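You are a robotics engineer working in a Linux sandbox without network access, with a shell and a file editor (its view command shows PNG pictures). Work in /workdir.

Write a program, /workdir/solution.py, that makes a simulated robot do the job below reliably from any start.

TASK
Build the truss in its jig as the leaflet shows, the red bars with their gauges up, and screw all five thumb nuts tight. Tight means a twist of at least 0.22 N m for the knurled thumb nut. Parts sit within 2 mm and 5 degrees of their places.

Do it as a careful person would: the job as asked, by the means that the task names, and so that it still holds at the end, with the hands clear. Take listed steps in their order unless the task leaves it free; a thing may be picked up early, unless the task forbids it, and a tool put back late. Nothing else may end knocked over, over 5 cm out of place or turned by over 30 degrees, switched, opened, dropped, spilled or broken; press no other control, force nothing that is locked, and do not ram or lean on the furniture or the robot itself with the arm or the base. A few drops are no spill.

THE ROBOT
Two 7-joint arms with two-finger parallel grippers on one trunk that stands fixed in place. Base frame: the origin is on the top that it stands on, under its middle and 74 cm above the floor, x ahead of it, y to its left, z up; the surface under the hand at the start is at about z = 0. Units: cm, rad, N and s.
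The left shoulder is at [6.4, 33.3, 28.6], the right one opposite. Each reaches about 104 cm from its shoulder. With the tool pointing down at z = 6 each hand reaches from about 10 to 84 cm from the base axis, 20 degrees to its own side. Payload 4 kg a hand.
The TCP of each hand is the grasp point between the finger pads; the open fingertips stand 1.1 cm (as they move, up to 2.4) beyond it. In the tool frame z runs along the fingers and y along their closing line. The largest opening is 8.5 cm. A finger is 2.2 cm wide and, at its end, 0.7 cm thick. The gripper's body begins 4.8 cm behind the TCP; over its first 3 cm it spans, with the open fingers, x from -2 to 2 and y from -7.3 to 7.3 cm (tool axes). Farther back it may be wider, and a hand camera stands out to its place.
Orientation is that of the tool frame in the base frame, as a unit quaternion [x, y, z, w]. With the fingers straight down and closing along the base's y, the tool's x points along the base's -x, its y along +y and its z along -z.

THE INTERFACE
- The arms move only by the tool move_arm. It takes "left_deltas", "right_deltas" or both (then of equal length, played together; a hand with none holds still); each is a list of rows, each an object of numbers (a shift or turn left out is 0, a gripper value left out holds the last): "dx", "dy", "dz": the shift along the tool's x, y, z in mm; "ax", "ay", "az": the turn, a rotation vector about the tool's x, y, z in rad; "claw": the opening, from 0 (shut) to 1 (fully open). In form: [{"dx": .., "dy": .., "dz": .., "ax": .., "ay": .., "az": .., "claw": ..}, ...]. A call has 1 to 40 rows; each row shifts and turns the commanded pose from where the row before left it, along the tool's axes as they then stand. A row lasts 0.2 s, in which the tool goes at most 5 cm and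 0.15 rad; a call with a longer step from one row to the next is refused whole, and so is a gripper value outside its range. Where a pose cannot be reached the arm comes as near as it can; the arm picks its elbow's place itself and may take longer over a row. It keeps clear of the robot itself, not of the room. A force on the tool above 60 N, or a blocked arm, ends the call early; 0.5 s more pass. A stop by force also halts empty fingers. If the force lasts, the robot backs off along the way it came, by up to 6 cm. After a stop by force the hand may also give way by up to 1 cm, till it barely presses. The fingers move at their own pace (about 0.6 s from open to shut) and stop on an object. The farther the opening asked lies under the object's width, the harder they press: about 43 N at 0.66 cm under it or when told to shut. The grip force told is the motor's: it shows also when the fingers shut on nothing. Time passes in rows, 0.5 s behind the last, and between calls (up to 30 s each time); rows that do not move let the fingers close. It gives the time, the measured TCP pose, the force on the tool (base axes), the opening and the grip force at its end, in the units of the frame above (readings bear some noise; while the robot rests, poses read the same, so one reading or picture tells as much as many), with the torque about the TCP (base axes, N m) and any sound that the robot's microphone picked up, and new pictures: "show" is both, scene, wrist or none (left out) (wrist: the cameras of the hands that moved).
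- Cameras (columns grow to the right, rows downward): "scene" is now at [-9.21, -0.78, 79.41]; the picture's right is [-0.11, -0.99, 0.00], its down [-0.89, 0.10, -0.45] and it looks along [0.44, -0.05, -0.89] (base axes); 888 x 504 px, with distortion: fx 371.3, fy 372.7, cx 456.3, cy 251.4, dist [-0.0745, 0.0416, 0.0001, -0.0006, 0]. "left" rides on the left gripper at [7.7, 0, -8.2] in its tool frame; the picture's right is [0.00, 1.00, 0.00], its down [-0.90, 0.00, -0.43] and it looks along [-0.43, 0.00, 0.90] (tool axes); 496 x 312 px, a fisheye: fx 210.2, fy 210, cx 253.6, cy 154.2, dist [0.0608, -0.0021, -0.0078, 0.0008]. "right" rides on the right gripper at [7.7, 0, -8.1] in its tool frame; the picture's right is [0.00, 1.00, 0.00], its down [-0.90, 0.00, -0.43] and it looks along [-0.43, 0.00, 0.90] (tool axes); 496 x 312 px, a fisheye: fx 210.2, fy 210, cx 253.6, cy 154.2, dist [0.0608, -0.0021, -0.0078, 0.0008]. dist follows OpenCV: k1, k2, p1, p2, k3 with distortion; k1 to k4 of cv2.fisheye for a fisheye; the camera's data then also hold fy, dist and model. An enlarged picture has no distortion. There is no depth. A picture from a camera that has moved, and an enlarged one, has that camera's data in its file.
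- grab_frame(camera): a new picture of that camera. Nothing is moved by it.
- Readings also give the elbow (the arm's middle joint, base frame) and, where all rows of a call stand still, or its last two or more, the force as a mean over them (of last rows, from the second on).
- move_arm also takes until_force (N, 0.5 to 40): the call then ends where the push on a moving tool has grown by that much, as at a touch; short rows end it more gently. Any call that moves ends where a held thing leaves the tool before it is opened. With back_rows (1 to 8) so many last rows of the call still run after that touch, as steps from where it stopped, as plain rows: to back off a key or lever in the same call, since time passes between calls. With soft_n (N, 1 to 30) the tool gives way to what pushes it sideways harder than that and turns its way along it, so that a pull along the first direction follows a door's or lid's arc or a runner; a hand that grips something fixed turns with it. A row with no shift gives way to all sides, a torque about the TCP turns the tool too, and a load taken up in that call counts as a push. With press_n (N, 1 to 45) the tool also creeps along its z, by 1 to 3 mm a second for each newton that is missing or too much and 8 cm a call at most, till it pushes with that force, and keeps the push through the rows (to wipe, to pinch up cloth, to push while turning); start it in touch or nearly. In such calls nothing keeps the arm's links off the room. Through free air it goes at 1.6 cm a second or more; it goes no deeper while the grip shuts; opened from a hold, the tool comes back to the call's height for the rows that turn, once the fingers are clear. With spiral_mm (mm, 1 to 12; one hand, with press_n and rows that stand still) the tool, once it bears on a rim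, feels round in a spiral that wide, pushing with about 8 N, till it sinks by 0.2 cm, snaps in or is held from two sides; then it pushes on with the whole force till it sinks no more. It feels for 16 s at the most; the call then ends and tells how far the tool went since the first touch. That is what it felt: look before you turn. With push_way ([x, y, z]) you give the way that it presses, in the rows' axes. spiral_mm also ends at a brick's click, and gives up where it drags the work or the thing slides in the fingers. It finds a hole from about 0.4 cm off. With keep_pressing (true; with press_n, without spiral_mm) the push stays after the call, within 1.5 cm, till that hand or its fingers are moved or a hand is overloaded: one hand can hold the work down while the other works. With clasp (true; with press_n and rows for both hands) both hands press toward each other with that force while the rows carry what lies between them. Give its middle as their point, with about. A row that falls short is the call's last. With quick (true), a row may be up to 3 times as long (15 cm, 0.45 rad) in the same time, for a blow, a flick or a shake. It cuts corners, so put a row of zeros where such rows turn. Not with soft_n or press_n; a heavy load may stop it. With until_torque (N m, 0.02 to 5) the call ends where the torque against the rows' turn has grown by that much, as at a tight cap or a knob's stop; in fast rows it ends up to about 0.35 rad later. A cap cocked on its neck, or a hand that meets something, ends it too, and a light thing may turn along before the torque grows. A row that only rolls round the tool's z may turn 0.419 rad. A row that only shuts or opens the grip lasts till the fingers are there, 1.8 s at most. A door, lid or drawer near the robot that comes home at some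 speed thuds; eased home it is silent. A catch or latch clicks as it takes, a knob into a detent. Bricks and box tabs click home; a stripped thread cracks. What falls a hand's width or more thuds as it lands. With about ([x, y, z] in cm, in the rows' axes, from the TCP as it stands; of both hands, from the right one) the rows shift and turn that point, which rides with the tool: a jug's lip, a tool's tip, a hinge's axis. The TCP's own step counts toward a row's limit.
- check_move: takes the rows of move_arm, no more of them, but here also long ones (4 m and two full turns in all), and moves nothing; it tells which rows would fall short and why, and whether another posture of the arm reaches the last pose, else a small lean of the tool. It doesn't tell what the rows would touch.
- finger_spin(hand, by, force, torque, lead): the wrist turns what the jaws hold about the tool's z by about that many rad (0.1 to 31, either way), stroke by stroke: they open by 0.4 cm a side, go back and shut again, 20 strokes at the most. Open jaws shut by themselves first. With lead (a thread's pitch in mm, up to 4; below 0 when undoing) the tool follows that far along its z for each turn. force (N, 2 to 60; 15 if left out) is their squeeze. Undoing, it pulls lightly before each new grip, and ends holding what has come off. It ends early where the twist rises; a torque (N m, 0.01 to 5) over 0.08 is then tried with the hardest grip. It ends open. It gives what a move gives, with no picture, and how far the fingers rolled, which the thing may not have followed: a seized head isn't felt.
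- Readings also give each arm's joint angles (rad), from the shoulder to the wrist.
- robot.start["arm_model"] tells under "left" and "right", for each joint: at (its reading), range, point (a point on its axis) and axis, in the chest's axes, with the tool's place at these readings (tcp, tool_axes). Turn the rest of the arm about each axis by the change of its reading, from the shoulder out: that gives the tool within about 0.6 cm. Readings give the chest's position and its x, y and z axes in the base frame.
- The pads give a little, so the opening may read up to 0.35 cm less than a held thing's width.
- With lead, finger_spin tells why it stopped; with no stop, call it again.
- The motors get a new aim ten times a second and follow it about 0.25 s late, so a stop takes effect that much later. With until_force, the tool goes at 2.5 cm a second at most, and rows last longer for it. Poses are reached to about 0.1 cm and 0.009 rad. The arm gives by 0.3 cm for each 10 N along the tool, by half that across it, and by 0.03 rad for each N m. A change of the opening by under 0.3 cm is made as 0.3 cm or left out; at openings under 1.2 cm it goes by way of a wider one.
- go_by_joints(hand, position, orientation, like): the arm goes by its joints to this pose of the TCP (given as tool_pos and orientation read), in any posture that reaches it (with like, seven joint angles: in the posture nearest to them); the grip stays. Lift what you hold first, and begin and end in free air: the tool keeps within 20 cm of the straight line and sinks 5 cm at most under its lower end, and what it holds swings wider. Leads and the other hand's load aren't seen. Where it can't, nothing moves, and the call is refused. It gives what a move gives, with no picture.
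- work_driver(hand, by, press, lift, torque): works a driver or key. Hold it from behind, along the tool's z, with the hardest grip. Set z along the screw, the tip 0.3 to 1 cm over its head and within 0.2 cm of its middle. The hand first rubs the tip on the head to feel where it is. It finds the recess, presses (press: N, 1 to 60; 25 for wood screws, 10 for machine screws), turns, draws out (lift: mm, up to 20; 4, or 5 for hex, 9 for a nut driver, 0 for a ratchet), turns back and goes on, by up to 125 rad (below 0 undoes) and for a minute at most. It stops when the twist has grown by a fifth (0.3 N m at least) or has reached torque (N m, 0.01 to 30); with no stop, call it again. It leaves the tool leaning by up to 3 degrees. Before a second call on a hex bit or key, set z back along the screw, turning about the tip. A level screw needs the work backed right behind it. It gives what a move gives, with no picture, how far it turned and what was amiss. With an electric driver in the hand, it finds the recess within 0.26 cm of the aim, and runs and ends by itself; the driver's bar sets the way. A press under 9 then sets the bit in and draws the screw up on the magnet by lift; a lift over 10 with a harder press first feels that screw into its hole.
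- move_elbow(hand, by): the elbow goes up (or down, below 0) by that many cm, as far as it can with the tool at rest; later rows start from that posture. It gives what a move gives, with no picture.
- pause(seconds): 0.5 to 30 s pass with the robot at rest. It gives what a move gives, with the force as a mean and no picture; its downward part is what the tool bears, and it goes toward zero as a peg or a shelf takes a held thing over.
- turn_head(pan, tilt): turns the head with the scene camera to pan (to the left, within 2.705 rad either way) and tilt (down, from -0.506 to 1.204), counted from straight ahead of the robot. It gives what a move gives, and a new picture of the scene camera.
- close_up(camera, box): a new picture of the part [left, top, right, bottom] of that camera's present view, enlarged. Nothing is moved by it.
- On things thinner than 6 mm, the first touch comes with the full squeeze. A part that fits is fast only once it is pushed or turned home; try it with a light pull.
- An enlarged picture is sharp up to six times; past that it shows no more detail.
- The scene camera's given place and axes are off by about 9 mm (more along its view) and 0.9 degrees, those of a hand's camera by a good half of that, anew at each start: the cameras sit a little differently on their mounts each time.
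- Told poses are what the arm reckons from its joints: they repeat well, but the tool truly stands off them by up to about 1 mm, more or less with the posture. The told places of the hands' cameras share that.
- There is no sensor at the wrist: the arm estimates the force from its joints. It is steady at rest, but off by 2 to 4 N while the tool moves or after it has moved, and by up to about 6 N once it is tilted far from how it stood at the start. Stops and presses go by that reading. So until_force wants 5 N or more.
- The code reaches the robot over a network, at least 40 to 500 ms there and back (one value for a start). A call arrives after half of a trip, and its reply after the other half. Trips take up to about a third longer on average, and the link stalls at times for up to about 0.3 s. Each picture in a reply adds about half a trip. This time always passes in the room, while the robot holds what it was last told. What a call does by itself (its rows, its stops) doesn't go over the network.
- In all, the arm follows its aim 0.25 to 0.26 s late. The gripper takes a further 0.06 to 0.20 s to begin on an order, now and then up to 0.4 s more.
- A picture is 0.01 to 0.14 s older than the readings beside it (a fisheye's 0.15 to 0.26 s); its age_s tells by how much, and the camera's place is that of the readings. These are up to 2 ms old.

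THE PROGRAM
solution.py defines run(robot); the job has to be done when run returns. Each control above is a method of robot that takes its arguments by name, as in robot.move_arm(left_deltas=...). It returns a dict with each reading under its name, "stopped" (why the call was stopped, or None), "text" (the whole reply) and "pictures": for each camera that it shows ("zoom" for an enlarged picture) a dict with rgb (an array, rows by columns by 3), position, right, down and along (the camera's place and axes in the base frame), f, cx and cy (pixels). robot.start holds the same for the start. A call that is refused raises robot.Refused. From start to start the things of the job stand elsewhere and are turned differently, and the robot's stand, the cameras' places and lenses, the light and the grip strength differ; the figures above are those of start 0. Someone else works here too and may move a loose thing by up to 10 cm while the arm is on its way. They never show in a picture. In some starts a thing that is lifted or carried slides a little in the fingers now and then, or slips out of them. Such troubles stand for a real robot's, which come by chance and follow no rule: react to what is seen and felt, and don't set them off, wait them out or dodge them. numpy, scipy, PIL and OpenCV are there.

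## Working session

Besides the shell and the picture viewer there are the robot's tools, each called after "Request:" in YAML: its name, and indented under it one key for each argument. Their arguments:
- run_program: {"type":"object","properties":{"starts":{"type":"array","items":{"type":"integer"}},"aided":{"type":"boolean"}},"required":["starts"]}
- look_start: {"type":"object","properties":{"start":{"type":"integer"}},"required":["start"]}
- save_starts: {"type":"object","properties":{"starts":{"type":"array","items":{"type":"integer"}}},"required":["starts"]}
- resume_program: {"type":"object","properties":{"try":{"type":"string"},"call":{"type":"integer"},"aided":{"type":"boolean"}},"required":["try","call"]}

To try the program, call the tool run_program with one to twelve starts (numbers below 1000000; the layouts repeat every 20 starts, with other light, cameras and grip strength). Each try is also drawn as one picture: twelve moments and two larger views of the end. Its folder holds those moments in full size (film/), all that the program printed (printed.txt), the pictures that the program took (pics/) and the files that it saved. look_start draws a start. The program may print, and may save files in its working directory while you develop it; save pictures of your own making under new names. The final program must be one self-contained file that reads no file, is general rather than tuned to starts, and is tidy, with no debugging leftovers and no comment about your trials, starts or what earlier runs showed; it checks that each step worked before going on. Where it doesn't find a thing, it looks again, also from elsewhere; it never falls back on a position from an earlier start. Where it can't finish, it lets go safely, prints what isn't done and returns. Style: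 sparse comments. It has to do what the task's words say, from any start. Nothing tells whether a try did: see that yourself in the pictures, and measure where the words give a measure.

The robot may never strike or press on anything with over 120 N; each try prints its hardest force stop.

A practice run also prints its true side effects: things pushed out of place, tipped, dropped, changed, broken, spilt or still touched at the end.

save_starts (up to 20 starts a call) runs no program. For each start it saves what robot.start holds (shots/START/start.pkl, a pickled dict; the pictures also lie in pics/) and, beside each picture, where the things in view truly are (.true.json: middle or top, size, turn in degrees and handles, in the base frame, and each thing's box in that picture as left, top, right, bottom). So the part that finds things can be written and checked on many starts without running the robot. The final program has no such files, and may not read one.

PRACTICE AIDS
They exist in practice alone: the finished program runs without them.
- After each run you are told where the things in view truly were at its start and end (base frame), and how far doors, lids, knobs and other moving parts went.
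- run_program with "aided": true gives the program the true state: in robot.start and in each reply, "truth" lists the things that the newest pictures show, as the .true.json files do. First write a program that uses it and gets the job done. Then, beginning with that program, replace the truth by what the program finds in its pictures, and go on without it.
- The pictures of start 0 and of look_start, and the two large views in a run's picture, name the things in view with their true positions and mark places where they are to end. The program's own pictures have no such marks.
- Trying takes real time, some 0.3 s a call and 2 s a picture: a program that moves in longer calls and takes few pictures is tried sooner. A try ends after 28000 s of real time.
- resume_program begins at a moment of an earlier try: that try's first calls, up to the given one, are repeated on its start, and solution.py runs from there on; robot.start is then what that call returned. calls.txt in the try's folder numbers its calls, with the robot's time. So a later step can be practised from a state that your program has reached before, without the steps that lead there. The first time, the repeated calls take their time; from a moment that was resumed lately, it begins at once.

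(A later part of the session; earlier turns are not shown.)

```bash
cd /workdir && cat src/b_vision.py
```

```text
# ---------------------------------------------------------------- seeing

def camera_pose(picture):
    pose = shift(*picture["position"])
    axes = np.array([picture["right"], picture["down"], picture["along"]]).T
    pose[:3, :3] = Rotation.from_matrix(axes).as_matrix()
    return pose


def sample(image, pixels):
    pixels = np.asarray(pixels, np.float32)
    if not len(pixels):
        return np.zeros((0,) + image.shape[2:])
    grid = pixels.reshape(len(pixels), -1, 2)
    values = cv2.remap(image, grid, None, cv2.INTER_LINEAR, borderMode=cv2.BORDER_REPLICATE)
    return values.reshape(pixels.shape[:-1] + image.shape[2:])


def correlate(image, kernel):
    return cv2.filter2D(image, -1, kernel, borderType=cv2.BORDER_CONSTANT)


FAINTEST = {"white": 4.7, "blue": 0.3, "red": 0.35, "green": 0.27, "yellow": 0.18}


def likeness(rgb, colour):
    r, g, b = np.moveaxis(np.log(rgb + 20.0), -1, 0)
    if colour == "white":
        return np.minimum(np.minimum(r, g), b)
    if colour == "black":
        return -g
    if colour == "blue":
        return np.minimum(b - r, 2 * (b - g))
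    if colour == "red":
        return r - g - np.maximum(g - b, 0)
    if colour == "green":
        return g - np.maximum(r, b)
    return np.minimum(r, g) - b - np.maximum(r - g - 0.35, 0)


class View:
    """An undistorted picture with the pose of its camera."""

    def __init__(self, picture, correction):
        self.rgb = cv2.GaussianBlur(picture["rgb"].astype(np.float32), (0, 0), 0.7)
        self.f = picture["f"]
        self.centre = np.array([picture["cx"], picture["cy"]]) - 0.5
        self.told = camera_pose(picture)
        self.pose = self.told @ correction
        self.tool = None
        self.clear = np.zeros(self.rgb.shape[:2], np.uint8)
        self.clear[3:-3, 3:-3] = 1
        self.clear_below = self.clear   # for what lies lower than the truss
        self.tints = {}

    def tint(self, colour):
        if colour not in self.tints:
            self.tints[colour] = likeness(self.rgb, colour)
        return self.tints[colour]

    def tint_at(self, colour, points):
        return sample(self.tint(colour), self.project(points))

    def local(self, points):
        return (points - self.pose[:3, 3]) @ self.pose[:3, :3]

    def project(self, points):
        local = self.local(points)
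        return local[..., :2] / np.maximum(local[..., 2:], 0.3) * self.f + self.centre

    def on_plane(self, pixels, z):
        rays = np.c_[(np.atleast_2d(pixels) - self.centre) / self.f, np.ones(len(np.atleast_2d(pixels)))]
        rays = rays @ self.pose[:3, :3].T
        return self.pose[:3, 3] + rays * (z - self.pose[2, 3]) / np.minimum(rays[:, 2:], -0.3)

    def without(self, solids):
        """The mask of what is seen past these convex solids."""
        clear = self.clear.copy()
        for solid in solids:
            hull = cv2.convexHull(np.clip(self.project(solid), -9999, 9999).round().astype(np.int32))
            cv2.fillConvexPoly(clear, hull, 0)
            cv2.polylines(clear, [hull], True, 0, 3)
        return clear


def solids_at(kind, pose):
    return [apply(pose, solid) for solid in kind.solids]


def eye_side(view, kind, pose):
    """The direction from the part's middle to the camera, in the part's axes."""
    ray = apply(inv(pose), view.pose[:3, 3]) - (0, 0, kind.face / 2)
    return ray / norm(ray)


def shows_top(view, kind, pose):
    return tilt(pose) < 0.4 or eye_side(view, kind, pose)[2] > 0.45


def silhouette(view, kind, pose):
    """Edge samples along the outline that the part shows against what is behind it."""
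    loops, edges = [], []
    for solid in solids_at(kind, pose):
        hull = cv2.convexHull(np.float32(view.project(solid)), clockwise=True, returnPoints=False)[:, 0]
        loops.append(solid[[*hull, hull[0]]])
    for loop in loops:
        lengths = np.r_[0, norm(np.diff(view.project(loop), axis=0)).cumsum()]
        stops = np.linspace(0, lengths[-1], int(14 + 3 * norm(np.ptp(loop, axis=0))), endpoint=False)
        points, ahead = (np.array([np.interp(stops + step, lengths, axis) for axis in loop.T]).T for step in (0, 0.01))
        free = np.ones(len(points), bool)
        for other in (np.float32(view.project(other)) for other in loops if other is not loop):
            free &= [cv2.pointPolygonTest(other, pixel, False) < 0 for pixel in view.project(points)]
        along = (ahead - points) / (norm(ahead - points)[:, None] + 1e-12)
        edges.append(np.c_[points, along, np.full(len(points), 2.0)][free])
    return np.vstack(edges)


def tumbled_edges(view, kind, pose):
    """The outline of a part that is seen from its side or from below, and the holes that show."""
    rise = eye_side(view, kind, pose)[2]
    if rise < -0.72:
        holes = [arc_edge(x, 0, lower - upper, (upper + lower) / 2, 12, room) for x, upper, lower, room in kind.holes]
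        return moved_edges(pose, np.vstack([kind.edges[kind.edges[:, 6] > 1] * (1, 1, 0, -1, -1, 1, 1), *holes]))
    holes = [hole_edge(x, 0, kind.height, upper, 12, room) if rise > 0 else arc_edge(x, 0, 0, lower, 12, room)
             for x, upper, lower, room in kind.holes if abs(rise) > 0.35]
    return np.vstack([silhouette(view, kind, pose), *(moved_edges(pose, hole) for hole in holes)])


def facing_edges(view, kind, pose, by_colour=False):
    """The model edges that can be seen from the camera; by colour, a near side face counts with the part."""
    if not shows_top(view, kind, pose):
        return tumbled_edges(view, kind, pose)
    edges = kind.edges.copy()
    ray = apply(inv(pose), view.pose[:3, 3]) - edges[:, :3]
    ray /= ray[:, 2:]
    outer, facing = edges[:, 6] > 1, ray[:, 0] * edges[:, 4] - ray[:, 1] * edges[:, 3]
    feet = edges[outer & (facing > 0.2 / kind.face)] * (1, 1, 0, 1, 1, 1, 1)
    if by_colour and kind not in (PLATE, NESTED):
        edges[outer & (facing > 0), 2] *= 0.1 if kind in (JIG, HANGER) else 0.5
    if kind is NUT:
        slant = ray[:, :2] * (kind.height - kind.face)
        behind_knob = outer & (norm(edges[:, :2] + slant) < KNOB + 0.08)
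        on_flange = (edges[:, 6] < 0.3) & (facing < 0.08) & (norm(edges[:, :2] - slant) < FLANGE + 0.05)
        edges = edges[~behind_knob & ~on_flange]
    elif kind in (PLATE, NESTED):
        pin = ~outer & (edges[:, 2] == kind.face)
        edges = edges[(np.where(pin, -facing, facing) > -0.1 * norm(ray[:, :2])) | (outer & (kind is PLATE))]
    if kind in (HANGER, NUT) and not by_colour:
        edges = np.vstack([edges, feet])
    return moved_edges(pose, edges)


def trace_edges(view, edges, colour, reach):
    """Looks across each model edge for the nearest strong step: of the part's colour, or with none of any."""
    pixels = view.project(edges[:, :3])
    along = view.project(edges[:, :3] + 0.01 * edges[:, 3:6]) - pixels
    along /= norm(along)[:, None] + 1e-12
    inward = along[:, ::-1] * [1, -1]
    steps = np.arange(-np.ceil(reach) - 1.5, np.ceil(reach) + 2, 0.5)
    grid = (pixels[:, None, None] + steps[:, None, None] * inward[:, None, None]
            + np.array([-1.2, 0, 1.2])[:, None] * along[:, None, None])
    if colour:
        profile = sample(view.tint(colour), grid).mean(2)
        slope = (profile[:, 2:] - profile[:, :-2]) / 0.025
    else:
        profile = sample(view.rgb, grid).mean(2)
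        slope = norm(profile[:, 2:] - profile[:, :-2]) / np.minimum(1.5 + 0.04 * profile.mean((1, 2)), 5)[:, None]
    before, here, after, steps = slope[:, :-2], slope[:, 1:-1], slope[:, 2:], steps[2:-2]
    peak = (here >= before) & (here > after) & (here > 1) & (here > 0.25 * here.max(1, keepdims=True))
    merit = peak * np.sqrt(np.abs(here)) * np.exp(-(steps / reach) ** 2)
    best = np.arange(len(edges)), merit.argmax(1)
    bend = np.minimum(before[best] - 2 * here[best] + after[best], -1e-6)
    found = merit[best] > 0
    offset = np.where(found, steps[best[1]] + 0.25 * (before[best] - after[best]) / bend, 0)
    return pixels + inward * offset[:, None], inward, found


@dataclass
class Fit:
    pose: np.ndarray
    support: float = 0.0    # share of the visible model edges that the picture bears out
    seen: float = 0.0       # share of the model edges that are visible
    matches: tuple = None   # model points, their pixels, edge normals


FREE = (1.5, 1.5, 1.5, 0.3, 0.3, 0.3)
STEADY = (0.4, 0.4, 0.08, 0.006, 0.006, 0.02)


def match_edges(view, kind, pose, colour, reach, clear):
    """Model points, the edges found for them with their normals, which were found, and the share that is visible."""
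    edges = facing_edges(view, kind, pose, colour)
    size = edges[:, 6] * view.f / np.maximum(view.local(edges[:, :3])[:, 2], 1.0)
    edges = edges[(size > max(1.5 * reach, 3.5)) | (edges[:, 6] > 1)]
    pixels = view.project(edges[:, :3])
    visible = sample(clear, pixels) * np.maximum(sample(view.clear_below, pixels), edges[:, 2] > PLATE_TOP) > 0
    if visible.sum() < 10:
        return None
    return apply(inv(pose), edges[visible, :3]), *trace_edges(view, edges[visible], colour, reach), visible.mean()


def fit_pose(view, kind, guess, slack=FREE, search=0.5, clear=None, frame=None, start=None, beside=None):
    """Fits a model's edges to a view and any other beside it. slack is the doubt about the guess, in frame's axes."""
    masked = [(beside, beside.clear)] if beside else []
    masked.append((view, view.clear if clear is None else clear))
    frame = guess @ shift(z=kind.face) if frame is None else frame
    stiffness = np.diag(1 / np.square(slack))
    pose = guess if start is None else start
    scale = view.f / max(view.local(frame[:3, 3])[2], 5.0)
    reach = max(search * scale, 3.0)
    stages = []
    while reach > 2.9:
        stages.append((kind.colour, reach))
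        reach *= 0.65
    for colour, reach in stages + [(None, 2.5), (None, 2.0)]:
        matches = {eye: match_edges(eye, kind, pose, colour, reach, mask) for eye, mask in masked}
        if not all(matches.values()):
            if colour:
                continue
            return Fit(pose)
        for spread in (reach / 2, reach / 3, reach / 4):
            moved = inv(frame) @ pose @ inv(guess) @ frame
            curvature, gradient, shares = stiffness.copy(), stiffness @ np.r_[moved[:3, 3], rotvec(moved)], []
            for eye, (model, targets, normals, found, seen) in matches.items():
                points = apply(pose, model)
                local = eye.local(points)
                error = ((eye.project(points) - targets) * normals).sum(1)
                slope = np.c_[normals, -(normals * local[:, :2]).sum(1) / local[:, 2]] * eye.f / local[:, 2:]
                slope = slope @ eye.pose[:3, :3].T @ frame[:3, :3]
                jacobian = np.c_[slope, np.cross(apply(inv(frame), points) - moved[:3, 3], slope)]
                weighted = jacobian.T * found / (1 + (error / spread) ** 2) ** 2 / (reach / 2.5) ** 2
                curvature += weighted @ jacobian
                gradient += weighted @ error
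                good = found & (np.abs(error) < max(0.9, 0.03 * scale))
                shares.append((good.mean(), seen))
            step = -np.linalg.solve(curvature, gradient)
            moved[:3, :3] = turn(*step[3:])[:3, :3] @ moved[:3, :3]
            moved[:3, 3] += step[:3]
            pose = frame @ moved @ inv(frame) @ guess
    return Fit(pose, *np.mean(shares, 0), (model[good], targets[good], normals[good]))


def likely_places(view, kind, base, most):
    """Level poses on the plane z = base at which a patch of the kind's colour and outline shows."""
    cell, rim = (0.5, 2.0) if kind is JIG else (0.2, 0.6)
    z, eye = base + kind.face, view.pose[:3, 3]
    rows, columns = view.clear.shape
    corners = view.on_plane([[0, 0], [columns, 0], [0, rows], [columns, rows]], z)[:, :2]
    sight = (3.0 if kind is JIG else 1.2) * eye[2]
    low = np.max([corners.min(0), eye[:2] - sight, (0, -70)], 0)
    high = np.min([corners.max(0), eye[:2] + sight, (65, 70)], 0)
    if (high - low).min() < 5:
        return []
    xs, ys = np.meshgrid(np.arange(low[0], high[0], cell), np.arange(low[1], high[1], cell))
    pixels = view.project(np.dstack([xs, ys, np.full(xs.shape, z)]))
    valid = sample(view.clear, pixels).astype(np.float32)
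    plan = sample(cv2.GaussianBlur(view.rgb, (0, 0), 0.3 * cell * view.f / eye[2]), pixels)
    tint = likeness(plan, kind.colour)
    tint = (tint - np.median(tint)) * valid
    across, down = (cv2.Sobel(np.log(plan + 20), -1, *order, scale=1 / 8) for order in ((1, 0), (0, 1)))
    weight = valid / ((across ** 2 + down ** 2).sum(2) + 0.002)
    grain = (across ** 2 - down ** 2).sum(2) * weight, (2 * across * down).sum(2) * weight

    half = int((norm(kind.outline).max() + rim) / cell) + 1
    disc = cv2.getStructuringElement(cv2.MORPH_ELLIPSE, (2 * round(rim / cell) + 1,) * 2)
    border = kind.edges[kind.edges[:, 6] > 1]
    best, best_angle = np.zeros(xs.shape, np.float32), np.zeros(xs.shape)
    spacing = {PLATE: 0.175, HANGER: 0.2, NUT: 1.0}.get(kind, 0.0785)
    for angle in np.arange(0, 2 * PI / max(kind.symmetry, 2), spacing):
        inside = np.zeros((2 * half + 1,) * 2, np.float32)
        outline = kind.outline @ turn(z=angle)[:2, :2].T / cell + half
        cv2.fillConvexPoly(inside, (outline * 16).round().astype(np.int32), 1, shift=4)
        around = cv2.dilate(inside, disc) - inside
        score = np.minimum(1.5 * correlate(tint, inside / inside.sum() - around / around.sum()), 0.5)
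        edges = moved_edges(turn(z=angle), border)
        at, twice = (edges[:, 1::-1] / cell + half).round().astype(int), 2 * np.arctan2(edges[:, 4], edges[:, 3])
        for field, values in zip(grain, (np.cos(twice), np.sin(twice))):
            kernel = np.zeros_like(inside)
            np.add.at(kernel, tuple(at.T), -values / len(edges))
            score += correlate(field, kernel)
        better = score > best
        best[better], best_angle[better] = score[better], angle
    places = []
    while len(places) < most and best.max() > {JIG: 0.3, NUT: 0.55}.get(kind, 0.8):
        at = np.unravel_index(best.argmax(), best.shape)
        places.append(shift(xs[at], ys[at], base) @ turn(z=best_angle[at]))
        outline = (kind.outline @ places[-1][:2, :2].T / cell + at[::-1]).round().astype(np.int32)
        cv2.fillConvexPoly(best, outline, 0)
        cv2.polylines(best, [outline], True, 0, 7)
    return places


def find_jig(view, hint=None):
    middle = shift(*JIG.outline.mean(0))

    def guesses():
        if hint is not None:
            yield hint
        for place in likely_places(view, JIG, 0.0, 3):
            yield from (place, place @ middle @ turn(z=PI) @ inv(middle))

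    best = Fit(hint)
    for guess in guesses():
        fit = fit_pose(view, JIG, guess, (2, 2, 2, 0.03, 0.03, 0.1), 2.0, frame=guess @ middle)
        if fit.support > best.support and fit.seen > 0.4:
            best = fit
        if best.support > 0.85:
            break
    return best if best.support > 0.42 else None


def has_colour(view, kind, pose, share):
    """Whether the face has the kind's colour, and stands out by it along this share of its border."""
    border, normal = moved_edges(pose, kind.edges[kind.edges[:, 6] > 1]), pose[:3, 2]
    if not shows_top(view, kind, pose):
        border, normal = silhouette(view, kind, pose), pose[:3, :3] @ eye_side(view, kind, pose)
    if kind in BARS:
        border = border[norm(border[:, :3] - pose[:3, 3]) < 4.6]
    inward = np.cross(normal, border[:, 3:6])
    inner, outer = (view.project(border[:, :3] + depth * inward) for depth in (0.25, -0.6))
    visible = sample(view.clear, inner) > 0
    if visible.sum() < 8:
        return False
    face, ground = (sample(view.rgb, pixels[visible]) for pixels in (inner, outer))
    tint = likeness(face, kind.colour)
    if kind.colour == "white" and np.ptp(np.log(np.median(face, 0) + 20)) > 0.2:
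        return False
    stands_out = np.mean(tint - likeness(ground, kind.colour) > 0.08)
    return np.median(tint) > FAINTEST[kind.colour] and stands_out >= share


def best_fit(view, kind, guess, starts, **options):
    """Fits from one start after another till a fit is beyond doubt."""
    best = Fit(guess)
    for start in starts:
        fit = fit_pose(view, kind, start if guess is None else guess, start=start, **options)
        if fit.support > best.support + 0.01 and fit.seen > (0.06 if kind is JIG else 0.3):
            best = fit
        if best.support > 0.92:
            break
    return best


def fit_expected(view, kind, guess, firm, loose, starts, margin=0.1, **options):
    """Keeps the fit close to the guess, unless the picture speaks clearly for another pose."""
    other = best_fit(view, kind, guess, starts, slack=loose, search=0.4, **options)
    close = best_fit(view, kind, guess, [guess, other.pose], slack=firm, search=0.12, **options)
    close.other = other.other = other  #DEV
    return close if close.support > other.support - margin else other


def tumbles(view, kind, place):
    """Poses in which a dropped part that shows at the place may have come to rest."""
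    if kind in (PLATE, NUT):
        tips = [*ring(2.5, 12), *ring(1.6, 12)] if kind is PLATE else ring(2.0, 12)
        spins, middle, rises = [turn(*tip) for tip in [(PI, 0), *tips, *ring(0.7, 8)]], 0.6, (1.8, 0.0)
    else:
        spins = [turn(y=pitch) @ turn(x=roll) for roll in (PI / 2, 0.9, -0.9) for pitch in (0, 0.17, -0.17)]
        middle, rises = 0.3, (0.3, 1.5, -0.9)
    spot = apply(place, [0, 0, kind.face])
    ray, level = view.pose[:3, 3] - spot, turn(z=np.arctan2(place[1, 0], place[0, 0]))
    return [shift(*spot + ray * rise / ray[2]) @ level @ spin @ shift(z=-middle)
            for rise in rises for spin in [*spins, turn()]]


def is_lettering(view, pose):
    tint = view.tint_at("white", apply(pose, [[x, 0, 0.3] for x in np.linspace(-4.4, 4.4, 90)]))
    dark = tint < np.median(tint) - 0.15
    return np.count_nonzero(dark[1:] & ~dark[:-1]) > 4


def is_face_down(view, kind, pose):
    """Whether a gauge or a plate's pins are on the other face than the pose has them."""
    rise = eye_side(view, kind, pose)[2]
    z = kind.face * (rise > 0)
    if kind is GAUGED and abs(rise) > 0.25:
        patch = apply(pose, [[x, 0, z] for x in (-0.4, 0, 0.4)])
        return view.tint_at("red" if rise > 0 else "yellow", patch).min() > 0.35
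    if kind is PLATE and abs(rise) > 0.5 and tilt(pose) > 0.3:
        pins = moved_edges(pose, np.vstack([hole_edge(*pin, z, 0.23, 8, 0.18) for pin in PINS]))
        return (trace_edges(view, pins, None, 2.0)[2].mean() > 0.4) != (rise > 0)
    return False


def fit_loose(view, kind, place, tumbled=True, beside=None):
    face = shift(z=kind.face)
    starts = [place, place @ turn(z=PI)] if kind is HANGER else [place]
    tips = [(0, 0.12), (0, -0.12), (0, 0.25), (0, -0.25)] if kind in BARS else ring(0.28, 6)
    starts += [start @ face @ turn(*tip) @ inv(face) for tip in tips for start in starts]
    slack = 1.5, 1.5, 1.0, 0.04 if kind in BARS and not beside else 0.3, 0.3, 0.3
    fit = best_fit(view, kind, None, starts, slack=slack, search=0.6, beside=beside)
    if tumbled and (fit.support < 0.9 or (kind is NUT and tilt(fit.pose) > 0.1)):
        other = best_fit(view, kind, None, tumbles(view, kind, place), search=0.9, beside=beside)
        if other.support:
            other = fit_pose(view, kind, other.pose, beside=beside)
        other.upright = fit  #DEV
        if other.support > max(fit.support + (0.03 if kind is NUT else 0.08), 0.74):
            fit = other
    if fit.support < 0.7 or not has_colour(view, kind, fit.pose, 0.65 if kind in BARS else 0.4):
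        return None
    if kind is PLAIN and is_lettering(view, fit.pose):
        return None
    if any(is_face_down(eye, kind, fit.pose) for eye in (view, beside) if eye):
        fit.pose = fit.pose @ face @ DOWN
    return fit


def find_parts(view, kind, rise=0.0, tumbled=True):
    places = likely_places(view, kind, rise + (1.6 if kind.height < 1 else 0.8), kind.count + 2)
    core = prism(0.4 * kind.outline, kind.face, kind.face)
    fits = (fit_loose(view, kind, place, tumbled) for place in places
            if view.tint_at(kind.colour, apply(place, core)).max() > FAINTEST[kind.colour])
    least = 0.7 if tumbled or kind in (HANGER, NUT) else 0.84
    return [fit for fit in fits if fit and fit.support > least and fit.seen > 0.6 and -1.2 < fit.pose[2, 3] < 6.5]


def calibrate(views, fits, known=None):
    """Finds how a camera really sits, from a known jig or, along with the jig, from views at several rolls."""
    def unpack(p):
        return shift(*p[:3]) @ turn(*p[3:6]), shift(p[6], p[7]) @ turn(z=p[8]) if known is None else known

    def errors(p):
        correction, jig = unpack(p)
        parts = [p[:3] / 1.0, p[3:6] / 0.02]
        for view, (model, targets, normals) in zip(views, (fit.matches for fit in fits)):
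            view.pose = view.told @ correction
            parts.append(((view.project(apply(jig, model)) - targets) * normals).sum(1))
        return np.concatenate(parts)

    start = np.r_[np.zeros(6), fits[0].pose[:2, 3], heading(fits[0].pose)][:9 if known is None else 6]
    rough = least_squares(errors, start, x_scale="jac")
    fine = least_squares(errors, rough.x, x_scale="jac", loss="soft_l1", f_scale=0.5)
    return unpack(fine.x)
```

```bash
cd /workdir && cat src/a_geom.py src/c_arm.py
```

```text
"""Builds the truss in its jig: plates, blue, white and red bars, hanger, thumb nuts.

Lengths are in cm. Poses are 4x4 matrices. A part's frame has its origin in the
middle of its underside; the jig's lies on the table under the hanger's nest.
"""
from collections import Counter
from contextlib import suppress
from dataclasses import dataclass, replace
from itertools import chain, product, takewhile

import cv2
import numpy as np
from scipy.optimize import least_squares
from scipy.spatial.transform import Rotation

PI = np.pi


# ---------------------------------------------------------------- poses

def shift(x=0.0, y=0.0, z=0.0):
    pose = np.eye(4)
    pose[:3, 3] = x, y, z
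    return pose


def turn(x=0.0, y=0.0, z=0.0):
    pose = np.eye(4)
    pose[:3, :3] = cv2.Rodrigues(np.array([x, y, z], float))[0]
    return pose


def inv(pose):
    return np.linalg.inv(pose)


def apply(pose, points):
    return np.asarray(points, float) @ pose[:3, :3].T + pose[:3, 3]


def rotvec(pose):
    return Rotation.from_matrix(pose[:3, :3]).as_rotvec()


def norm(vectors):
    return np.linalg.norm(vectors, axis=-1)


def wrap(angle):
    return (angle + PI) % (2 * PI) - PI


def tilt(pose):
    return np.arccos(np.clip(pose[2, 2], -1, 1))


def heading(pose):
    return np.arctan2(pose[1, 0] - pose[0, 1], pose[0, 0] + pose[1, 1])


def levelled(pose):
    return shift(*pose[:3, 3]) @ turn(z=heading(pose))


def apart(a, b):
    return norm(a[:2, 3] - b[:2, 3])


def askew(a, b):
    return norm(rotvec(inv(a) @ b))


DOWN = turn(x=PI)


# ---------------------------------------------------------------- shapes

def ring(radius, count, x=0.0, y=0.0):
    angles = np.arange(count) * 2 * PI / count
    return np.c_[x + radius * np.cos(angles), y + radius * np.sin(angles)]


def rectangle(x0, x1, y0, y1):
    return np.array([[x0, y0], [x1, y0], [x1, y1], [x0, y1]], float)


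def prism(outline, z0, z1):
    return np.array([[x, y, z] for z in (z0, z1) for x, y in outline])


def line_edge(a, b, z, count, room):
    """Edge samples: point, direction (the face lies to its left), room to the next edge."""
    a, b = np.array(a, float), np.array(b, float)
    along = (b - a) / norm(b - a)
    return np.array([[*(a + (b - a) * (i + 1) / (count + 1)), z, *along, 0, room] for i in range(count)])


def polygon_edge(outline, z, count, room):
    return np.vstack([line_edge(a, b, z, count, room) for a, b in zip(outline, np.roll(outline, -1, 0))])


def arc_edge(x, y, z, radius, count, room, start=0.0, sweep=2 * PI):
    angles = start + (np.arange(count) + 0.5) * sweep / count
    way = np.sign(sweep)
    return np.array([[x + radius * c, y + radius * s, z, -way * s, way * c, 0, room]
                     for c, s in zip(np.cos(angles), np.sin(angles))])


def hole_edge(x, y, z, radius, count, room):
    return arc_edge(x, y, z, radius, count, room, sweep=-2 * PI)


def moved_edges(pose, edges):
    return np.c_[apply(pose, edges[:, :3]), edges[:, 3:6] @ pose[:3, :3].T, edges[:, 6]]


@dataclass(eq=False)
class Kind:
    name: str
    colour: str
    count: int
    outline: np.ndarray
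    face: float             # height of the face that the outline bounds
    height: float
    edges: np.ndarray
    solids: list            # convex pieces
    symmetry: int
    width: float = 0.0      # between the fingers
    floor: float = 0.0      # how low the fingertips go on it
    holes: tuple = ()       # x, radius at the top and at the underside, room round it

    def like(self, pose, other):
        """The pose, turned by the part's symmetry to be most like the other."""
        angle, step = heading(inv(pose) @ other), 2 * PI / self.symmetry
        return pose @ turn(z=angle if self is NUT else round(angle / step) * step)


NODE_PITCH, BOARD_TOP, PLATE_TOP, BAR_TOP, STUD_TOP = 13.0, 1.4, 2.6, 3.2, 4.1
NODES = NODE_PITCH * np.array([[-1, 0], [0, 0], [1, 0], [-0.5, 0.75 ** 0.5], [0.5, 0.75 ** 0.5]])
PINS = ring(1.5, 6)
KNOB, FLANGE = 1.4, 2.1


def make_jig():
    board = rectangle(-17, 17, -6.6, 15.4)
    rail = np.vstack([line_edge((-1.11, 2.675), (1.11, 2.675), 1.9, 4, 1.0),
                      line_edge((1.11, 2.255), (-1.11, 2.255), 1.75, 2, 0.16),
                      line_edge((1.11, 2.675), (1.11, 2.41), 1.9, 1, 0.3),
                      line_edge((-1.11, 2.41), (-1.11, 2.675), 1.9, 1, 0.3)])
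    edges = [moved_edges(shift(*node) @ turn(z=k * PI / 3), rail) for node in NODES for k in range(6)]
    edges += [polygon_edge(rectangle(-1, 1, -5.64, -4.84)[::-1], PLATE_TOP, 3, 0.6),
              polygon_edge(board, BOARD_TOP, 16, 4.0)]
    return Kind("jig", "black", 1, board, BOARD_TOP, PLATE_TOP, np.vstack(edges), [prism(board, 0, BOARD_TOP)], 2)


def make_plate():
    outline = ring(2.505, 6)
    edges = [polygon_edge(outline, 1.2, 10, 2.0), arc_edge(0, 0, 2.7, 0.185, 10, 0.15)]
    solids = [prism(outline, 0, 1.2), prism(ring(0.27, 8), 1.2, 2.7)]
    solids += [prism(ring(0.23, 6, *pin), 1.2, 1.75) for pin in PINS]
    return Kind("gusset plate", "white", 5, outline, 1.2, 2.7, np.vstack(edges), solids, 6, 4.4, 0.62)


def make_bar(name, colour, count):
    outline = rectangle(-5.55, 5.55, -0.44, 0.44)
    edges = [line_edge((-4.7, -0.44), (4.7, -0.44), 0.6, 14, 1.5),
             arc_edge(5, 0, 0.6, 0.6, 12, 1.5, -2.0, 4.0), hole_edge(5, 0, 0.6, 0.31, 12, 0.29)]
    edges = np.vstack(edges + [moved_edges(turn(z=PI), e) for e in edges])
    solids = [prism(piece, 0, 0.6) for piece in (rectangle(-5, 5, -0.44, 0.44), ring(0.6, 16, -5), ring(0.6, 16, 5))]
    holes = (-5, 0.31, 0.31, 0.29), (5, 0.31, 0.31, 0.29)
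    return Kind(name, colour, count, outline, 0.6, 0.6, edges, solids, 2, 0.9, -0.25, holes)


def make_hanger():
    outline = rectangle(-2.44, 2.44, -1.33, 1.33)
    edges = [polygon_edge(outline, 0.6, 10, 2.0), hole_edge(-1.05, 0, 0.6, 0.61, 16, 0.7)]
    edges += [hole_edge(1.97, y, 0.6, 0.29, 10, 0.3) for y in (-0.75, 0.75)]
    return Kind("load hanger", "green", 1, outline, 0.6, 0.6, np.vstack(edges), [prism(outline, 0, 0.6)], 1, 2.66, 0.08)


def make_nut():
    outline = ring(FLANGE, 24)
    edges = [arc_edge(0, 0, 0.33, FLANGE, 40, 2.0), arc_edge(0, 0, 1.6, 1.37, 24, 0.2),
             hole_edge(0, 0, 1.6, 0.32, 16, 0.8)]
    solids = [prism(outline, 0, 0.33), prism(ring(KNOB, 16), 0.33, 1.6)]
    return Kind("thumb nut", "yellow", 5, outline, 0.33, 1.6, np.vstack(edges), solids, 16, 2.7, 0.55, ((0, 0.32, 0.39, 0.8),))


JIG, PLATE, HANGER, NUT = make_jig(), make_plate(), make_hanger(), make_nut()
CHORD, PLAIN, GAUGED = make_bar("blue bar", "blue", 3), make_bar("white bar", "white", 2), make_bar("red bar", "red", 2)
# In its nest a plate's far edges melt into the rails, so there its pins help to place it.
NESTED = replace(PLATE, edges=np.vstack([PLATE.edges] + [hole_edge(*pin, 1.2, 0.23, 8, 0.18) for pin in PINS]))
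BARS = (CHORD, PLAIN, GAUGED)
KINDS = (PLATE, *BARS, HANGER, NUT)


# ---------------------------------------------------------------- the hand

OPENING = 8.5


def fingertip(gap):
    """How far the fingertips stand beyond the TCP."""
    return np.sqrt(5.7 ** 2 - (gap / 2 - 0.55) ** 2) - 3.3


HAND_CORNERS = np.array([[x, side * y, z] for side in (1, -1) for x, y, z in
                         [(10, 2.3, -7.5), (9, 4.5, -14), (2, 6.8, -5), (-2, 6.8, -5), (-4, 3, -14), (4, 3, -30)]])


@dataclass(eq=False)
class Grasp:
    pose: np.ndarray        # of the tool in the part's frame
    width: float
    cost: float
    direct: bool = False    # the part can go to its seat in this grip
    underhand: bool = False


def grasps(kind):
    """Grasps from the part's top, upright or leaning about the closing line."""
    count = {PLATE: 6, NUT: 12}.get(kind, 2)
    spots = [(shift(), kind.width, 0.0)]
    if kind in BARS:
        spots += [(shift(x), kind.width, 0.8 * abs(x)) for x in (-2.3, 2.3, -3.4, 3.4)]
    elif kind is HANGER:
        spots = [(shift(-0.3), kind.width, 0.0)] + [(shift(x), kind.width, 1 + abs(x)) for x in (-2.5, -1.5, 1.5, 2.5)]
        spots += [(shift(y=y) @ turn(z=PI / 2), np.ptp(kind.outline[:, 0]), 2.5 + abs(y)) for y in (0, -1.2, 1.2)]
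    for (spot, width, cost), lean, k in product(spots, np.arange(-6, 7) * 0.085, range(count)):
        tips = spot @ shift(z=kind.floor + 1.1 * abs(np.sin(lean))) @ turn(z=2 * PI * k / count)
        yield Grasp(tips @ DOWN @ turn(y=lean) @ shift(z=-fingertip(width)), width,
                    cost + 2.5 * abs(lean) + 0.4 * (lean != 0), direct=cost < 2 and not (lean and kind is NUT))


def underhand_grasps(kind):
    """Grasps from a part's side or underside that leave room for the other hand to take it from the top."""
    if kind in BARS:
        leans = np.arange(-2, 3) * 0.17
        frames = [(shift(x, 0, 0.3) @ turn(x=roll) @ turn(z=spin), 0.6 if roll else 0.9, 0.4)
                  for x, roll, spin in product((-3.4, -2.3, 2.3, 3.4), (-PI / 2, 0, PI / 2), (0, PI))]
    else:
        count, leans = {PLATE: 6, NUT: 24}.get(kind, 2), np.arange(-9, 10) * 0.17
        frames = [(shift(z=kind.face / 2) @ turn(z=PI / 2 + 2 * PI * k / count), np.ptp(kind.outline[:, 0]), 0.55)
                  for k in range(count)]
    for (frame, width, depth), lean in product(frames, leans):
        pose = frame @ turn(y=lean) @ shift(z=depth - fingertip(width))
        if pose[2, 0] < 0.6:
            yield Grasp(pose, width, 1.5 * abs(lean) + 0.1 * abs(frame[0, 3]), underhand=True)


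def hand_solids(gap):
    y, tip = gap / 2, fingertip(gap)
    finger = [prism(rectangle(-1.15, 1.15, y, y + 0.8), tip - 3.9, tip),
              np.vstack([prism(rectangle(-0.8, 0.8, y + 0.5, y + 1.4), tip - 3, tip - 1.6),
                         prism(rectangle(-1.5, 1.5, y + 0.45, y + 2.5), tip - 5.5, tip - 3.9)]),
              np.vstack([prism(rectangle(-2, 2, y + 0.45, y + 2.5), tip - 5.5, tip - 3.9),
                         prism(rectangle(-2, 2, 0.7, 7.3), -10, -9)])]
    return finger + [solid * [1, -1, 1] for solid in finger] + [prism(rectangle(-2.1, 2.1, -4, 4), -7, -4.8)]


# ---------------------------------------------------------------- moving

class Trouble(Exception):
    """A step did not go as meant."""


WRIST = 30.95               # from the wrist's centre to the TCP
NEAR_BOX = (138, 40, 370, 272)
WIDE_BOX = (74, 4, 434, 244)


class Arm:
    def __init__(self, robot, name):
        self.robot, self.name = robot, name
        self.side = 1 if name == "left" else -1
        joints = np.array(robot.start["arm_model"][name]["point"]) + robot.start["chest position"]
        self.shoulder = np.r_[joints[0, :2], joints[1, 2]]
        self.correction = np.eye(4)
        self.note(robot.start)
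        self.aim = self.tool
        self.mount = None

    def note(self, reply):
        self.reply = reply
        self.tool = shift(*self.reading("tool_pos"))
        self.tool[:3, :3] = Rotation.from_quat(self.reading("orientation")).as_matrix()
        self.gap = self.reading("finger_gap")

    def reading(self, what):
        return self.reply[f"{self.name}_{what}"]

    def look(self, box=NEAR_BOX):
        picture = self.robot.close_up(camera=self.name, box=list(box))["pictures"]["zoom"]
        view = View(picture, self.correction)
        if self.mount is None:
            self.note(self.robot.pause(seconds=0.5))
            self.mount = inv(self.tool) @ view.told
        view.tool = view.told @ inv(self.mount)
        view.clear = view.without(apply(view.tool, solid) for solid in hand_solids(self.gap))
        keep(view, self)  #DEV
        return view

    def polar(self, pose):
        """Wrist radius and bearing round the shoulder, TCP height, roll from the bearing, and lean."""
        wrist = pose[:3, 3] - WRIST * pose[:3, 2] - self.shoulder
        bearing = np.arctan2(wrist[1], wrist[0])
        upright = turn(z=-bearing) @ pose @ DOWN
        roll = heading(upright)
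        return np.r_[norm(wrist[:2]), bearing, pose[2, 3], roll, rotvec(upright @ turn(z=-roll))[:2]]

    def from_polar(self, radius, bearing, z, roll, lean_x=0.0, lean_y=0.0):
        pose = turn(z=bearing) @ turn(lean_x, lean_y) @ turn(z=roll) @ DOWN
        pose[:2, 3] = self.shoulder[:2] + radius * np.array([np.cos(bearing), np.sin(bearing)]) + WRIST * pose[:2, 2]
        pose[2, 3] = z
        return pose

    def stretch(self, pose):
        return norm(pose[:3, 3] - WRIST * pose[:3, 2] - self.shoulder)

    def route(self, goals, height, start=None):
        """Up to the height, across by way of the goals but wide of the shoulder, and down to the last."""
        stops = np.array([self.polar(pose) for pose in [self.aim if start is None else start, *goals]])
        stops[:, 2] = np.maximum(stops[:, 2], height)
        if start is None and abs(stops[0, 3]) > 2.3 and stops[0, 3] * self.side * self.reading("joint angles")[6] > 0:
            stops[0, 3] -= 2 * PI * np.sign(stops[0, 3])
        path = []
        for a, b in zip(stops, stops[1:]):
            first, last = a[0] * np.exp(1j * a[1]), b[0] * np.exp(1j * b[1])
            legs = int(max(abs(b[1] - a[1]) / 0.3, abs(b[3] - a[3]) / 0.7, norm(b[4:] - a[4:]) / 0.2)) + 1
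            for share in np.linspace(0, 1, legs + 1):
                wrist = first + (last - first) * share
                radius = max(abs(wrist), min(a[0], b[0], 28.0))
                path.append(self.from_polar(radius, np.angle(wrist), *(a + (b - a) * share)[2:]))
        return path + [goals[-1]]

    def rows(self, path, step, swing):
        rows, here = [], self.aim
        for goal in path:
            travel, spin = goal[:3, 3] - here[:3, 3], rotvec(inv(here) @ goal)
            count = int(np.ceil(max(norm(travel) / step, norm(spin) / swing) - 1e-4))
            for i in range(count):
                axes = (here @ turn(*spin * i / count))[:3, :3]
                values = np.r_[10 * travel @ axes, spin] / count
                rows.append(dict(zip(("dx", "dy", "dz", "ax", "ay", "az"), values.tolist())))
            here = goal
        return rows

    def can_follow(self, path):
        rows = self.rows(path, 100.0, 1.5)
        try:
            return not rows or "short" not in self.robot.check_move(**{f"{self.name}_deltas": rows})["text"]
        except self.robot.Refused:
            return False

    def send(self, rows, **options):
        for first in range(0, len(rows), 40):
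            self.note(self.robot.move_arm(**{f"{self.name}_deltas": rows[first:first + 40]}, **options))
            if self.reply["stopped"] or "short" in self.reply["text"]: log('   stop', (self.reply["stopped"] or '').split(';')[0].replace('the force on the tool changed by as much as was asked', 'touch'), [l for l in self.reply["text"].splitlines() if 'short' in l])  #DEV
            if self.reply["stopped"]:
                break
        return self.reply["stopped"]

    def follow(self, path, step=4.0, swing=0.145, gap=None, rest=0, **options):
        """Moves through the poses; returns why it stopped early, or None."""
        rows = self.rows(path, step, swing) + [{} for _ in range(rest)] or [{}]
        if gap is not None:
            rows[0]["claw"] = gap / OPENING
        stopped = self.send(rows, **options)
        self.aim = path[-1].copy()
        if apart(self.aim, self.tool) > 0.6 or askew(self.aim, self.tool) > 0.04:
            self.aim = self.tool
            return stopped or "out of reach"
        if stopped or abs(self.aim[2, 3] - self.tool[2, 3]) > 0.6 + 0.04 * options.get("until_force", 0):
            self.aim[2, 3] = self.tool[2, 3]
            return stopped or "out of reach"
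        if rest:
            drift = inv(self.aim) @ self.tool
            self.aim = self.aim @ shift(*0.4 * drift[:3, 3]) @ turn(*0.3 * rotvec(drift))
        return None

    def go(self, path, **options):
        stopped = self.follow(path, **options)
        if stopped:
            raise Trouble(f"the {self.name} arm stopped: {stopped}")

    def grip(self, gap):
        self.send([{"claw": float(np.clip(gap / OPENING, 0, 1))}])

    def home(self):
        return self.from_polar(33.0, 0.8 * self.side, 30.0, 0.0)

    def unwind(self):
        """Takes the plain elbow-up posture, high above the table."""
        radius, bearing, _, roll = self.polar(self.aim)[:4]
        self.follow([shift(z=max(0.0, 14 - self.aim[2, 3])) @ self.aim,
                     self.from_polar(min(radius, 36.0), bearing, 36.0, roll)])
        for outward in (0.4, 0.0, 0.8, -0.4):
            goal = self.from_polar(36.0, outward * self.side, 36.0, 0.0)
            try:
                self.note(self.robot.go_by_joints(
                    hand=self.name, position=goal[:3, 3].tolist(),
                    orientation=Rotation.from_matrix(goal[:3, :3]).as_quat().tolist(),
                    like=[-outward, 0.12, 0.0, 1.56, 0.0, 1.46, 0.0]))
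            except self.robot.Refused:
                continue
            self.aim = self.tool if self.reply["stopped"] else goal
            return
```

```bash
cd /workdir && cat dev/t_aside.py dev/x_sab.py dev/mk.sh dev/sum.sh; cat dev/data.py
```

```text
from data import *
ims=[]
for d in sorted(glob.glob(f'/workdir/runs/{sys.argv[1]}_start*')):
    run=d.split('/')[-1]; V=views(run); c=0
    for l in open(d+'/log.txt'):
        w=l.split(); n=int(w[0].split('/')[0])
        if w[1]=='seat': k=leaflet()[int(w[2])].kind
        if w[1]=='look': x=nums(l)[2:]; n0=n
        if w[1]=='aside' and (len(sys.argv)>2 or 'None' in l) and c<3:
            c+=1; j=job_at(run,n); p=np.array(x[1:4]); v=view(V[n0]); b=j.under_truss(view(V[n]))
            P=[q for r in (0,2) for q in j.loose_in(v,k,r) if norm(q.pose[:2,3]-p[:2])<3]
            if not P: print(run,n,k.name,'none',x[:4]); f=None
            else:
                q=max(P,key=lambda q:q.support); f=fit_loose(v,k,q.pose,beside=b)
                print(run,n,k.name,x[0],'now',round(q.support,2),q.pose[:3,3],round(tilt(q.pose),2),'two',f and (round(f.support,2),round(f.seen,2),f.pose[:3,3],round(tilt(f.pose),2)))
            ims+=[cv2.resize(draw(u,[(k,f.pose,(255,0,255))] if f else [],1.5),(330,330),interpolation=cv2.INTER_AREA) for u in (v,b)]
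sheet(ims[:16],4,'/workdir/v/a.png')


_rng=np.random.default_rng(); _done=set()
def sabotage(job, seat, grasp):
    i=job.seats.index(seat); kind=seat.kind; arm=job.held.arm
    if i in _done or not grasp.direct: return
    _done.add(i)
    if _rng.random()>{PLATE:0.2,NUT:0.55,GAUGED:0.5,HANGER:0.4}.get(kind,0.25): return
    if _rng.random()<0.5:
        hold=job.held.pose; place=job.placings(arm,seat,hold)[0][1]
        path=job.way(arm,job.hover(place@inv(hold),seat))
        if not path: return
        rows=arm.rows(path,3.0,0.145); k=int(_rng.integers(len(rows)//3,len(rows)))
        rows[k]['claw']=min(1,(grasp.width+1.0)/OPENING); arm.send(rows[:k+3]); arm.aim=arm.tool; how='slip'
    else:
        path=None
        for _ in range(300):
            p=apply(job.jig,[_rng.uniform(-15,15),_rng.uniform(-3,13),0]) if _rng.random()>0.3 else arm.aim[:3,3]+_rng.uniform(-4,4,3)
            if kind in BARS: lean=turn(x=_rng.choice([-1,1])*_rng.uniform(0.7,1.3))@turn(y=_rng.uniform(-.2,.2))
            else: lean=turn(y=-_rng.uniform(0.9,1.3))
            goal=shift(p[0],p[1],10.0)@turn(z=_rng.uniform(-PI,PI))@DOWN@lean
            if 15<p[0]<job.back-7 and job.strain(arm,shift(z=-1.5)@goal)<3 and (path:=job.way(arm,goal,height=12)): break
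        if not path: return
        arm.go(path); arm.follow([goal],gap=min(OPENING,job.held.width+3),rest=3); how='toss'
        r,b,z,roll=arm.polar(goal)[:4]
        arm.follow(arm.route([shift(*goal[:3,3])@turn(z=b+roll)@DOWN],13))
    arm.grip(grasp.width-0.9); log('SABOTAGE',how,i,kind.name,arm.tool[:3,3])
    raise Trouble('sabotage')
def _screw(self,seat):
    if self.confirm(seat): seat.tight=True
Job.screw_home=_screw
#!/bin/bash
# mk.sh [final] [extra file]
cd /workdir
cat src/[a-z]_*.py dev/spy.py > dev/lib.py
if [ "$1" = final ]; then cat src/[a-z]_*.py | grep -v '#DEV$' > solution.py; elif [ -n "$1" ]; then cat dev/lib.py $2 > solution.py; fi
python3 -m py_compile solution.py dev/lib.py
#!/bin/bash
for d in /workdir/runs/$1_start*; do echo "== ${d##*/} $(tail -1 $d/log.txt | cut -d' ' -f1) $(tail -1 $d/printed.txt | cut -c1-60)"; awk '$2=="seat"{s=$3} /TROUBLE|SOUND|REFUSED|left the tool|jig again/{print "  s" s, substr($0,1,130)}' $d/log.txt | head -${2:-12}; done
import sys, pickle, json, time
sys.path.insert(0,'/workdir/dev')
from lib import *
np.set_printoptions(precision=3, suppress=True, linewidth=160)
def load(s, run='006'):
    out=[]
    for cam, what, d in pickle.load(open(f'/workdir/runs/{run}_start{s}/views.pkl','rb')):
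        v=View.__new__(View); v.__dict__.update(d); v.rgb=v.rgb.astype(np.float32); v.tints={}
        out.append((cam,what,v))
    return out
def truth(s):
    T={}
    for c in ('scene','left','right'):
        for t in json.load(open(f'/workdir/shots/{s%20}/pics/000_{c}.true.json'))['things']:
            T[(t['name'],tuple(t['centre']))]=t
    return list(T.values())
NAME={'gusset plate':PLATE,'chord bar':CHORD,'plain bar':PLAIN,'gauged bar':GAUGED,'load hanger':HANGER,'knurled thumb nut':NUT,'truss jig':JIG}
def draw(view, items, scale=1):
    im=np.ascontiguousarray(view.rgb.clip(0,255).astype(np.uint8))
    if scale!=1: im=cv2.resize(im,None,fx=scale,fy=scale,interpolation=cv2.INTER_CUBIC)
    for kind,pose,col,*txt in items:
        px=(view.project(facing_edges(view,kind,pose)[:,:3])+0.5)*scale-0.5
        for p in px:
            if abs(p).max()<5000: cv2.circle(im,(int(round(p[0])),int(round(p[1]))),1 if scale>1 else 0,col,-1)
        if txt:
            c=px.mean(0)
            cv2.putText(im,txt[0],(int(c[0])-10,int(c[1])),0,0.4,(0,0,0),3); cv2.putText(im,txt[0],(int(c[0])-10,int(c[1])),0,0.4,col,1)
    return im
def sheet(ims, cols, path, scale=1.0):
    ims=[cv2.resize(i,None,fx=scale,fy=scale,interpolation=cv2.INTER_AREA) if scale!=1 else i for i in ims]
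    h=max(i.shape[0] for i in ims); w=max(i.shape[1] for i in ims)
    rows=(len(ims)+cols-1)//cols
    W=np.zeros((h*rows,w*cols,3),np.uint8)
    for k,i in enumerate(ims): W[(k//cols)*h:(k//cols)*h+i.shape[0],(k%cols)*w:(k%cols)*w+i.shape[1]]=i
    cv2.imwrite(path,W[...,::-1])
S6=[0,1,3,4,5,10,13,17]
import glob, os
def views(run):
    d=glob.glob(f'/workdir/runs/{run}')[0]; out=[]
    with open(d+'/views.pkl','rb') as f:
        while True:
            try: out.append(pickle.load(f))
            except EOFError: break
    pics=sorted(glob.glob(d+'/pics/*_zoom.png'),key=lambda p:int(os.path.basename(p).split('_')[0]))
    for m,p in zip(out,pics): m['file']=p
    if len(out)!=len(pics): print('count mismatch',len(out),len(pics))
    return {m['n']:m for m in out}
def view(m):
    j=json.load(open(m['file'][:-3]+'json')); j['rgb']=cv2.imread(m['file'])[...,::-1]
    v=View(j,np.eye(4)); assert norm(v.told[:3,3]-m['told'][:3,3])<0.01
    v.pose=m['pose']; v.tool=m['tool']
    if v.tool is not None: v.clear=v.without(apply(v.tool,s) for s in hand_solids(m['gap']))
    return v
def true_jig(s):
    tj=[t for t in truth(s) if t['name']=='truss jig'][0]
    return shift(*tj['centre'][:2])@turn(z=np.radians(tj['yaw']))@shift(y=-4.4)
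def crop(v,items,c,hw,hh,scale):
    im=draw(v,items,scale); p=((v.project(np.array(c,float))+.5)*scale).astype(int)
    im=np.pad(im,((600,600),(600,600),(0,0)))
    return im[p[1]+600-hh:p[1]+600+hh,p[0]+600-hw:p[0]+600+hw]
def show_fit(v,k,f,hw=200,hh=200,scale=3,gamma=0.5,c=None):
    import copy
    w=copy.copy(v); w.rgb=255*(v.rgb/255)**gamma
    im=draw(w,[(k,f.pose,(255,0,0))],scale)
    if f.matches:
        for p in (f.matches[1]+.5)*scale-.5: cv2.circle(im,tuple(int(round(x)) for x in p),2,(255,255,0),-1)
    p=((v.project(apply(f.pose,[0,0,k.face]) if c is None else c)+.5)*scale).astype(int)
    im=np.pad(im,((600,600),(600,600),(0,0)))
    return im[p[1]+600-hh:p[1]+600+hh,p[0]+600-hw:p[0]+600+hw]
def states(run):
    out=[]
    with open(f'/workdir/runs/{run}/states.pkl','rb') as f:
        while True:
            try: out.append(pickle.load(f))
            except EOFError: return out
def job_at(run,n):
    st=[s for s in states(run) if s['n']<=n][-1]
    j=Job.__new__(Job); j.seats=leaflet(); j.jig=np.array(st['jig']); j.loose=[]; j.back=st['back']
    for s,f in zip(j.seats,st['filled']): s.filled=f
    return j
import lib
def loud(): lib.log=print
lib.log=lambda *a:None
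def pics(items, cols=3, width=440, path='/workdir/v/a.png'):
    ims=[]
    for run,n in items:
        V=views(run); n=min(V,key=lambda m:abs(m-n)); im=cv2.imread(V[n]['file'])[...,::-1]
        im=np.ascontiguousarray(cv2.resize(im,None,fx=width/im.shape[1],fy=width/im.shape[1],interpolation=cv2.INTER_AREA))
        cv2.putText(im,f'{run[9:]}:{n}',(4,14),0,0.5,(255,0,255),1); ims.append(im)
    sheet(ims,cols,path)
import re
def nums(s): return [float(x) for x in re.findall(r'-?\d+\.?\d*(?:e-?\d+)?',s)]
def tosses():
    out=[]
    for d in sorted(glob.glob('/workdir/runs/015_start*')):
        for l in open(d+'/log.txt'):
            w=l.split(); n=int(w[0].split('/')[0])
            if w[1]=='seat' and w[-1]=='toss': out.append([d.split('/')[-1],leaflet()[int(w[2])].kind,[],None])
            if w[1]=='tossed': out[-1][2].append(n); out[-1][3]=np.array(nums(l)[-3:])
    return [o for o in out if o[2]]
```

```bash
cd /workdir/dev && ./mk.sh && export OMP_NUM_THREADS=1 && time python3 t_aside.py 016 2>&1 | cut -c1-200
```

```text
016_start105 391 load hanger none [0.71, 36.21, -2.416, 5.418]
016_start105 420 load hanger none [0.71, 37.033, -2.961, 5.31]
016_start105 616 load hanger 0.74 now 1.0 [35.255 -6.454  1.299] 0.01 two (0.95, 0.8, array([35.313, -6.33 ,  1.387]), 0.05)
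016_start108 333 white bar 0.86 now 0.92 [29.738 15.571  1.204] 1.39 two None
016_start108 381 white bar none [0.96, 27.548, 16.967, 0.192]
016_start108 393 white bar none [0.73, 28.019, 15.491, 0.018]
016_start112 205 blue bar 0.8 now 0.8 [35.     9.788  5.476] 1.03 two None
016_start112 319 red bar 0.86 now 0.86 [42.174 16.274  2.766] 0.24 two None
real	0m16.282s
user	0m16.207s
sys	0m0.092s
```

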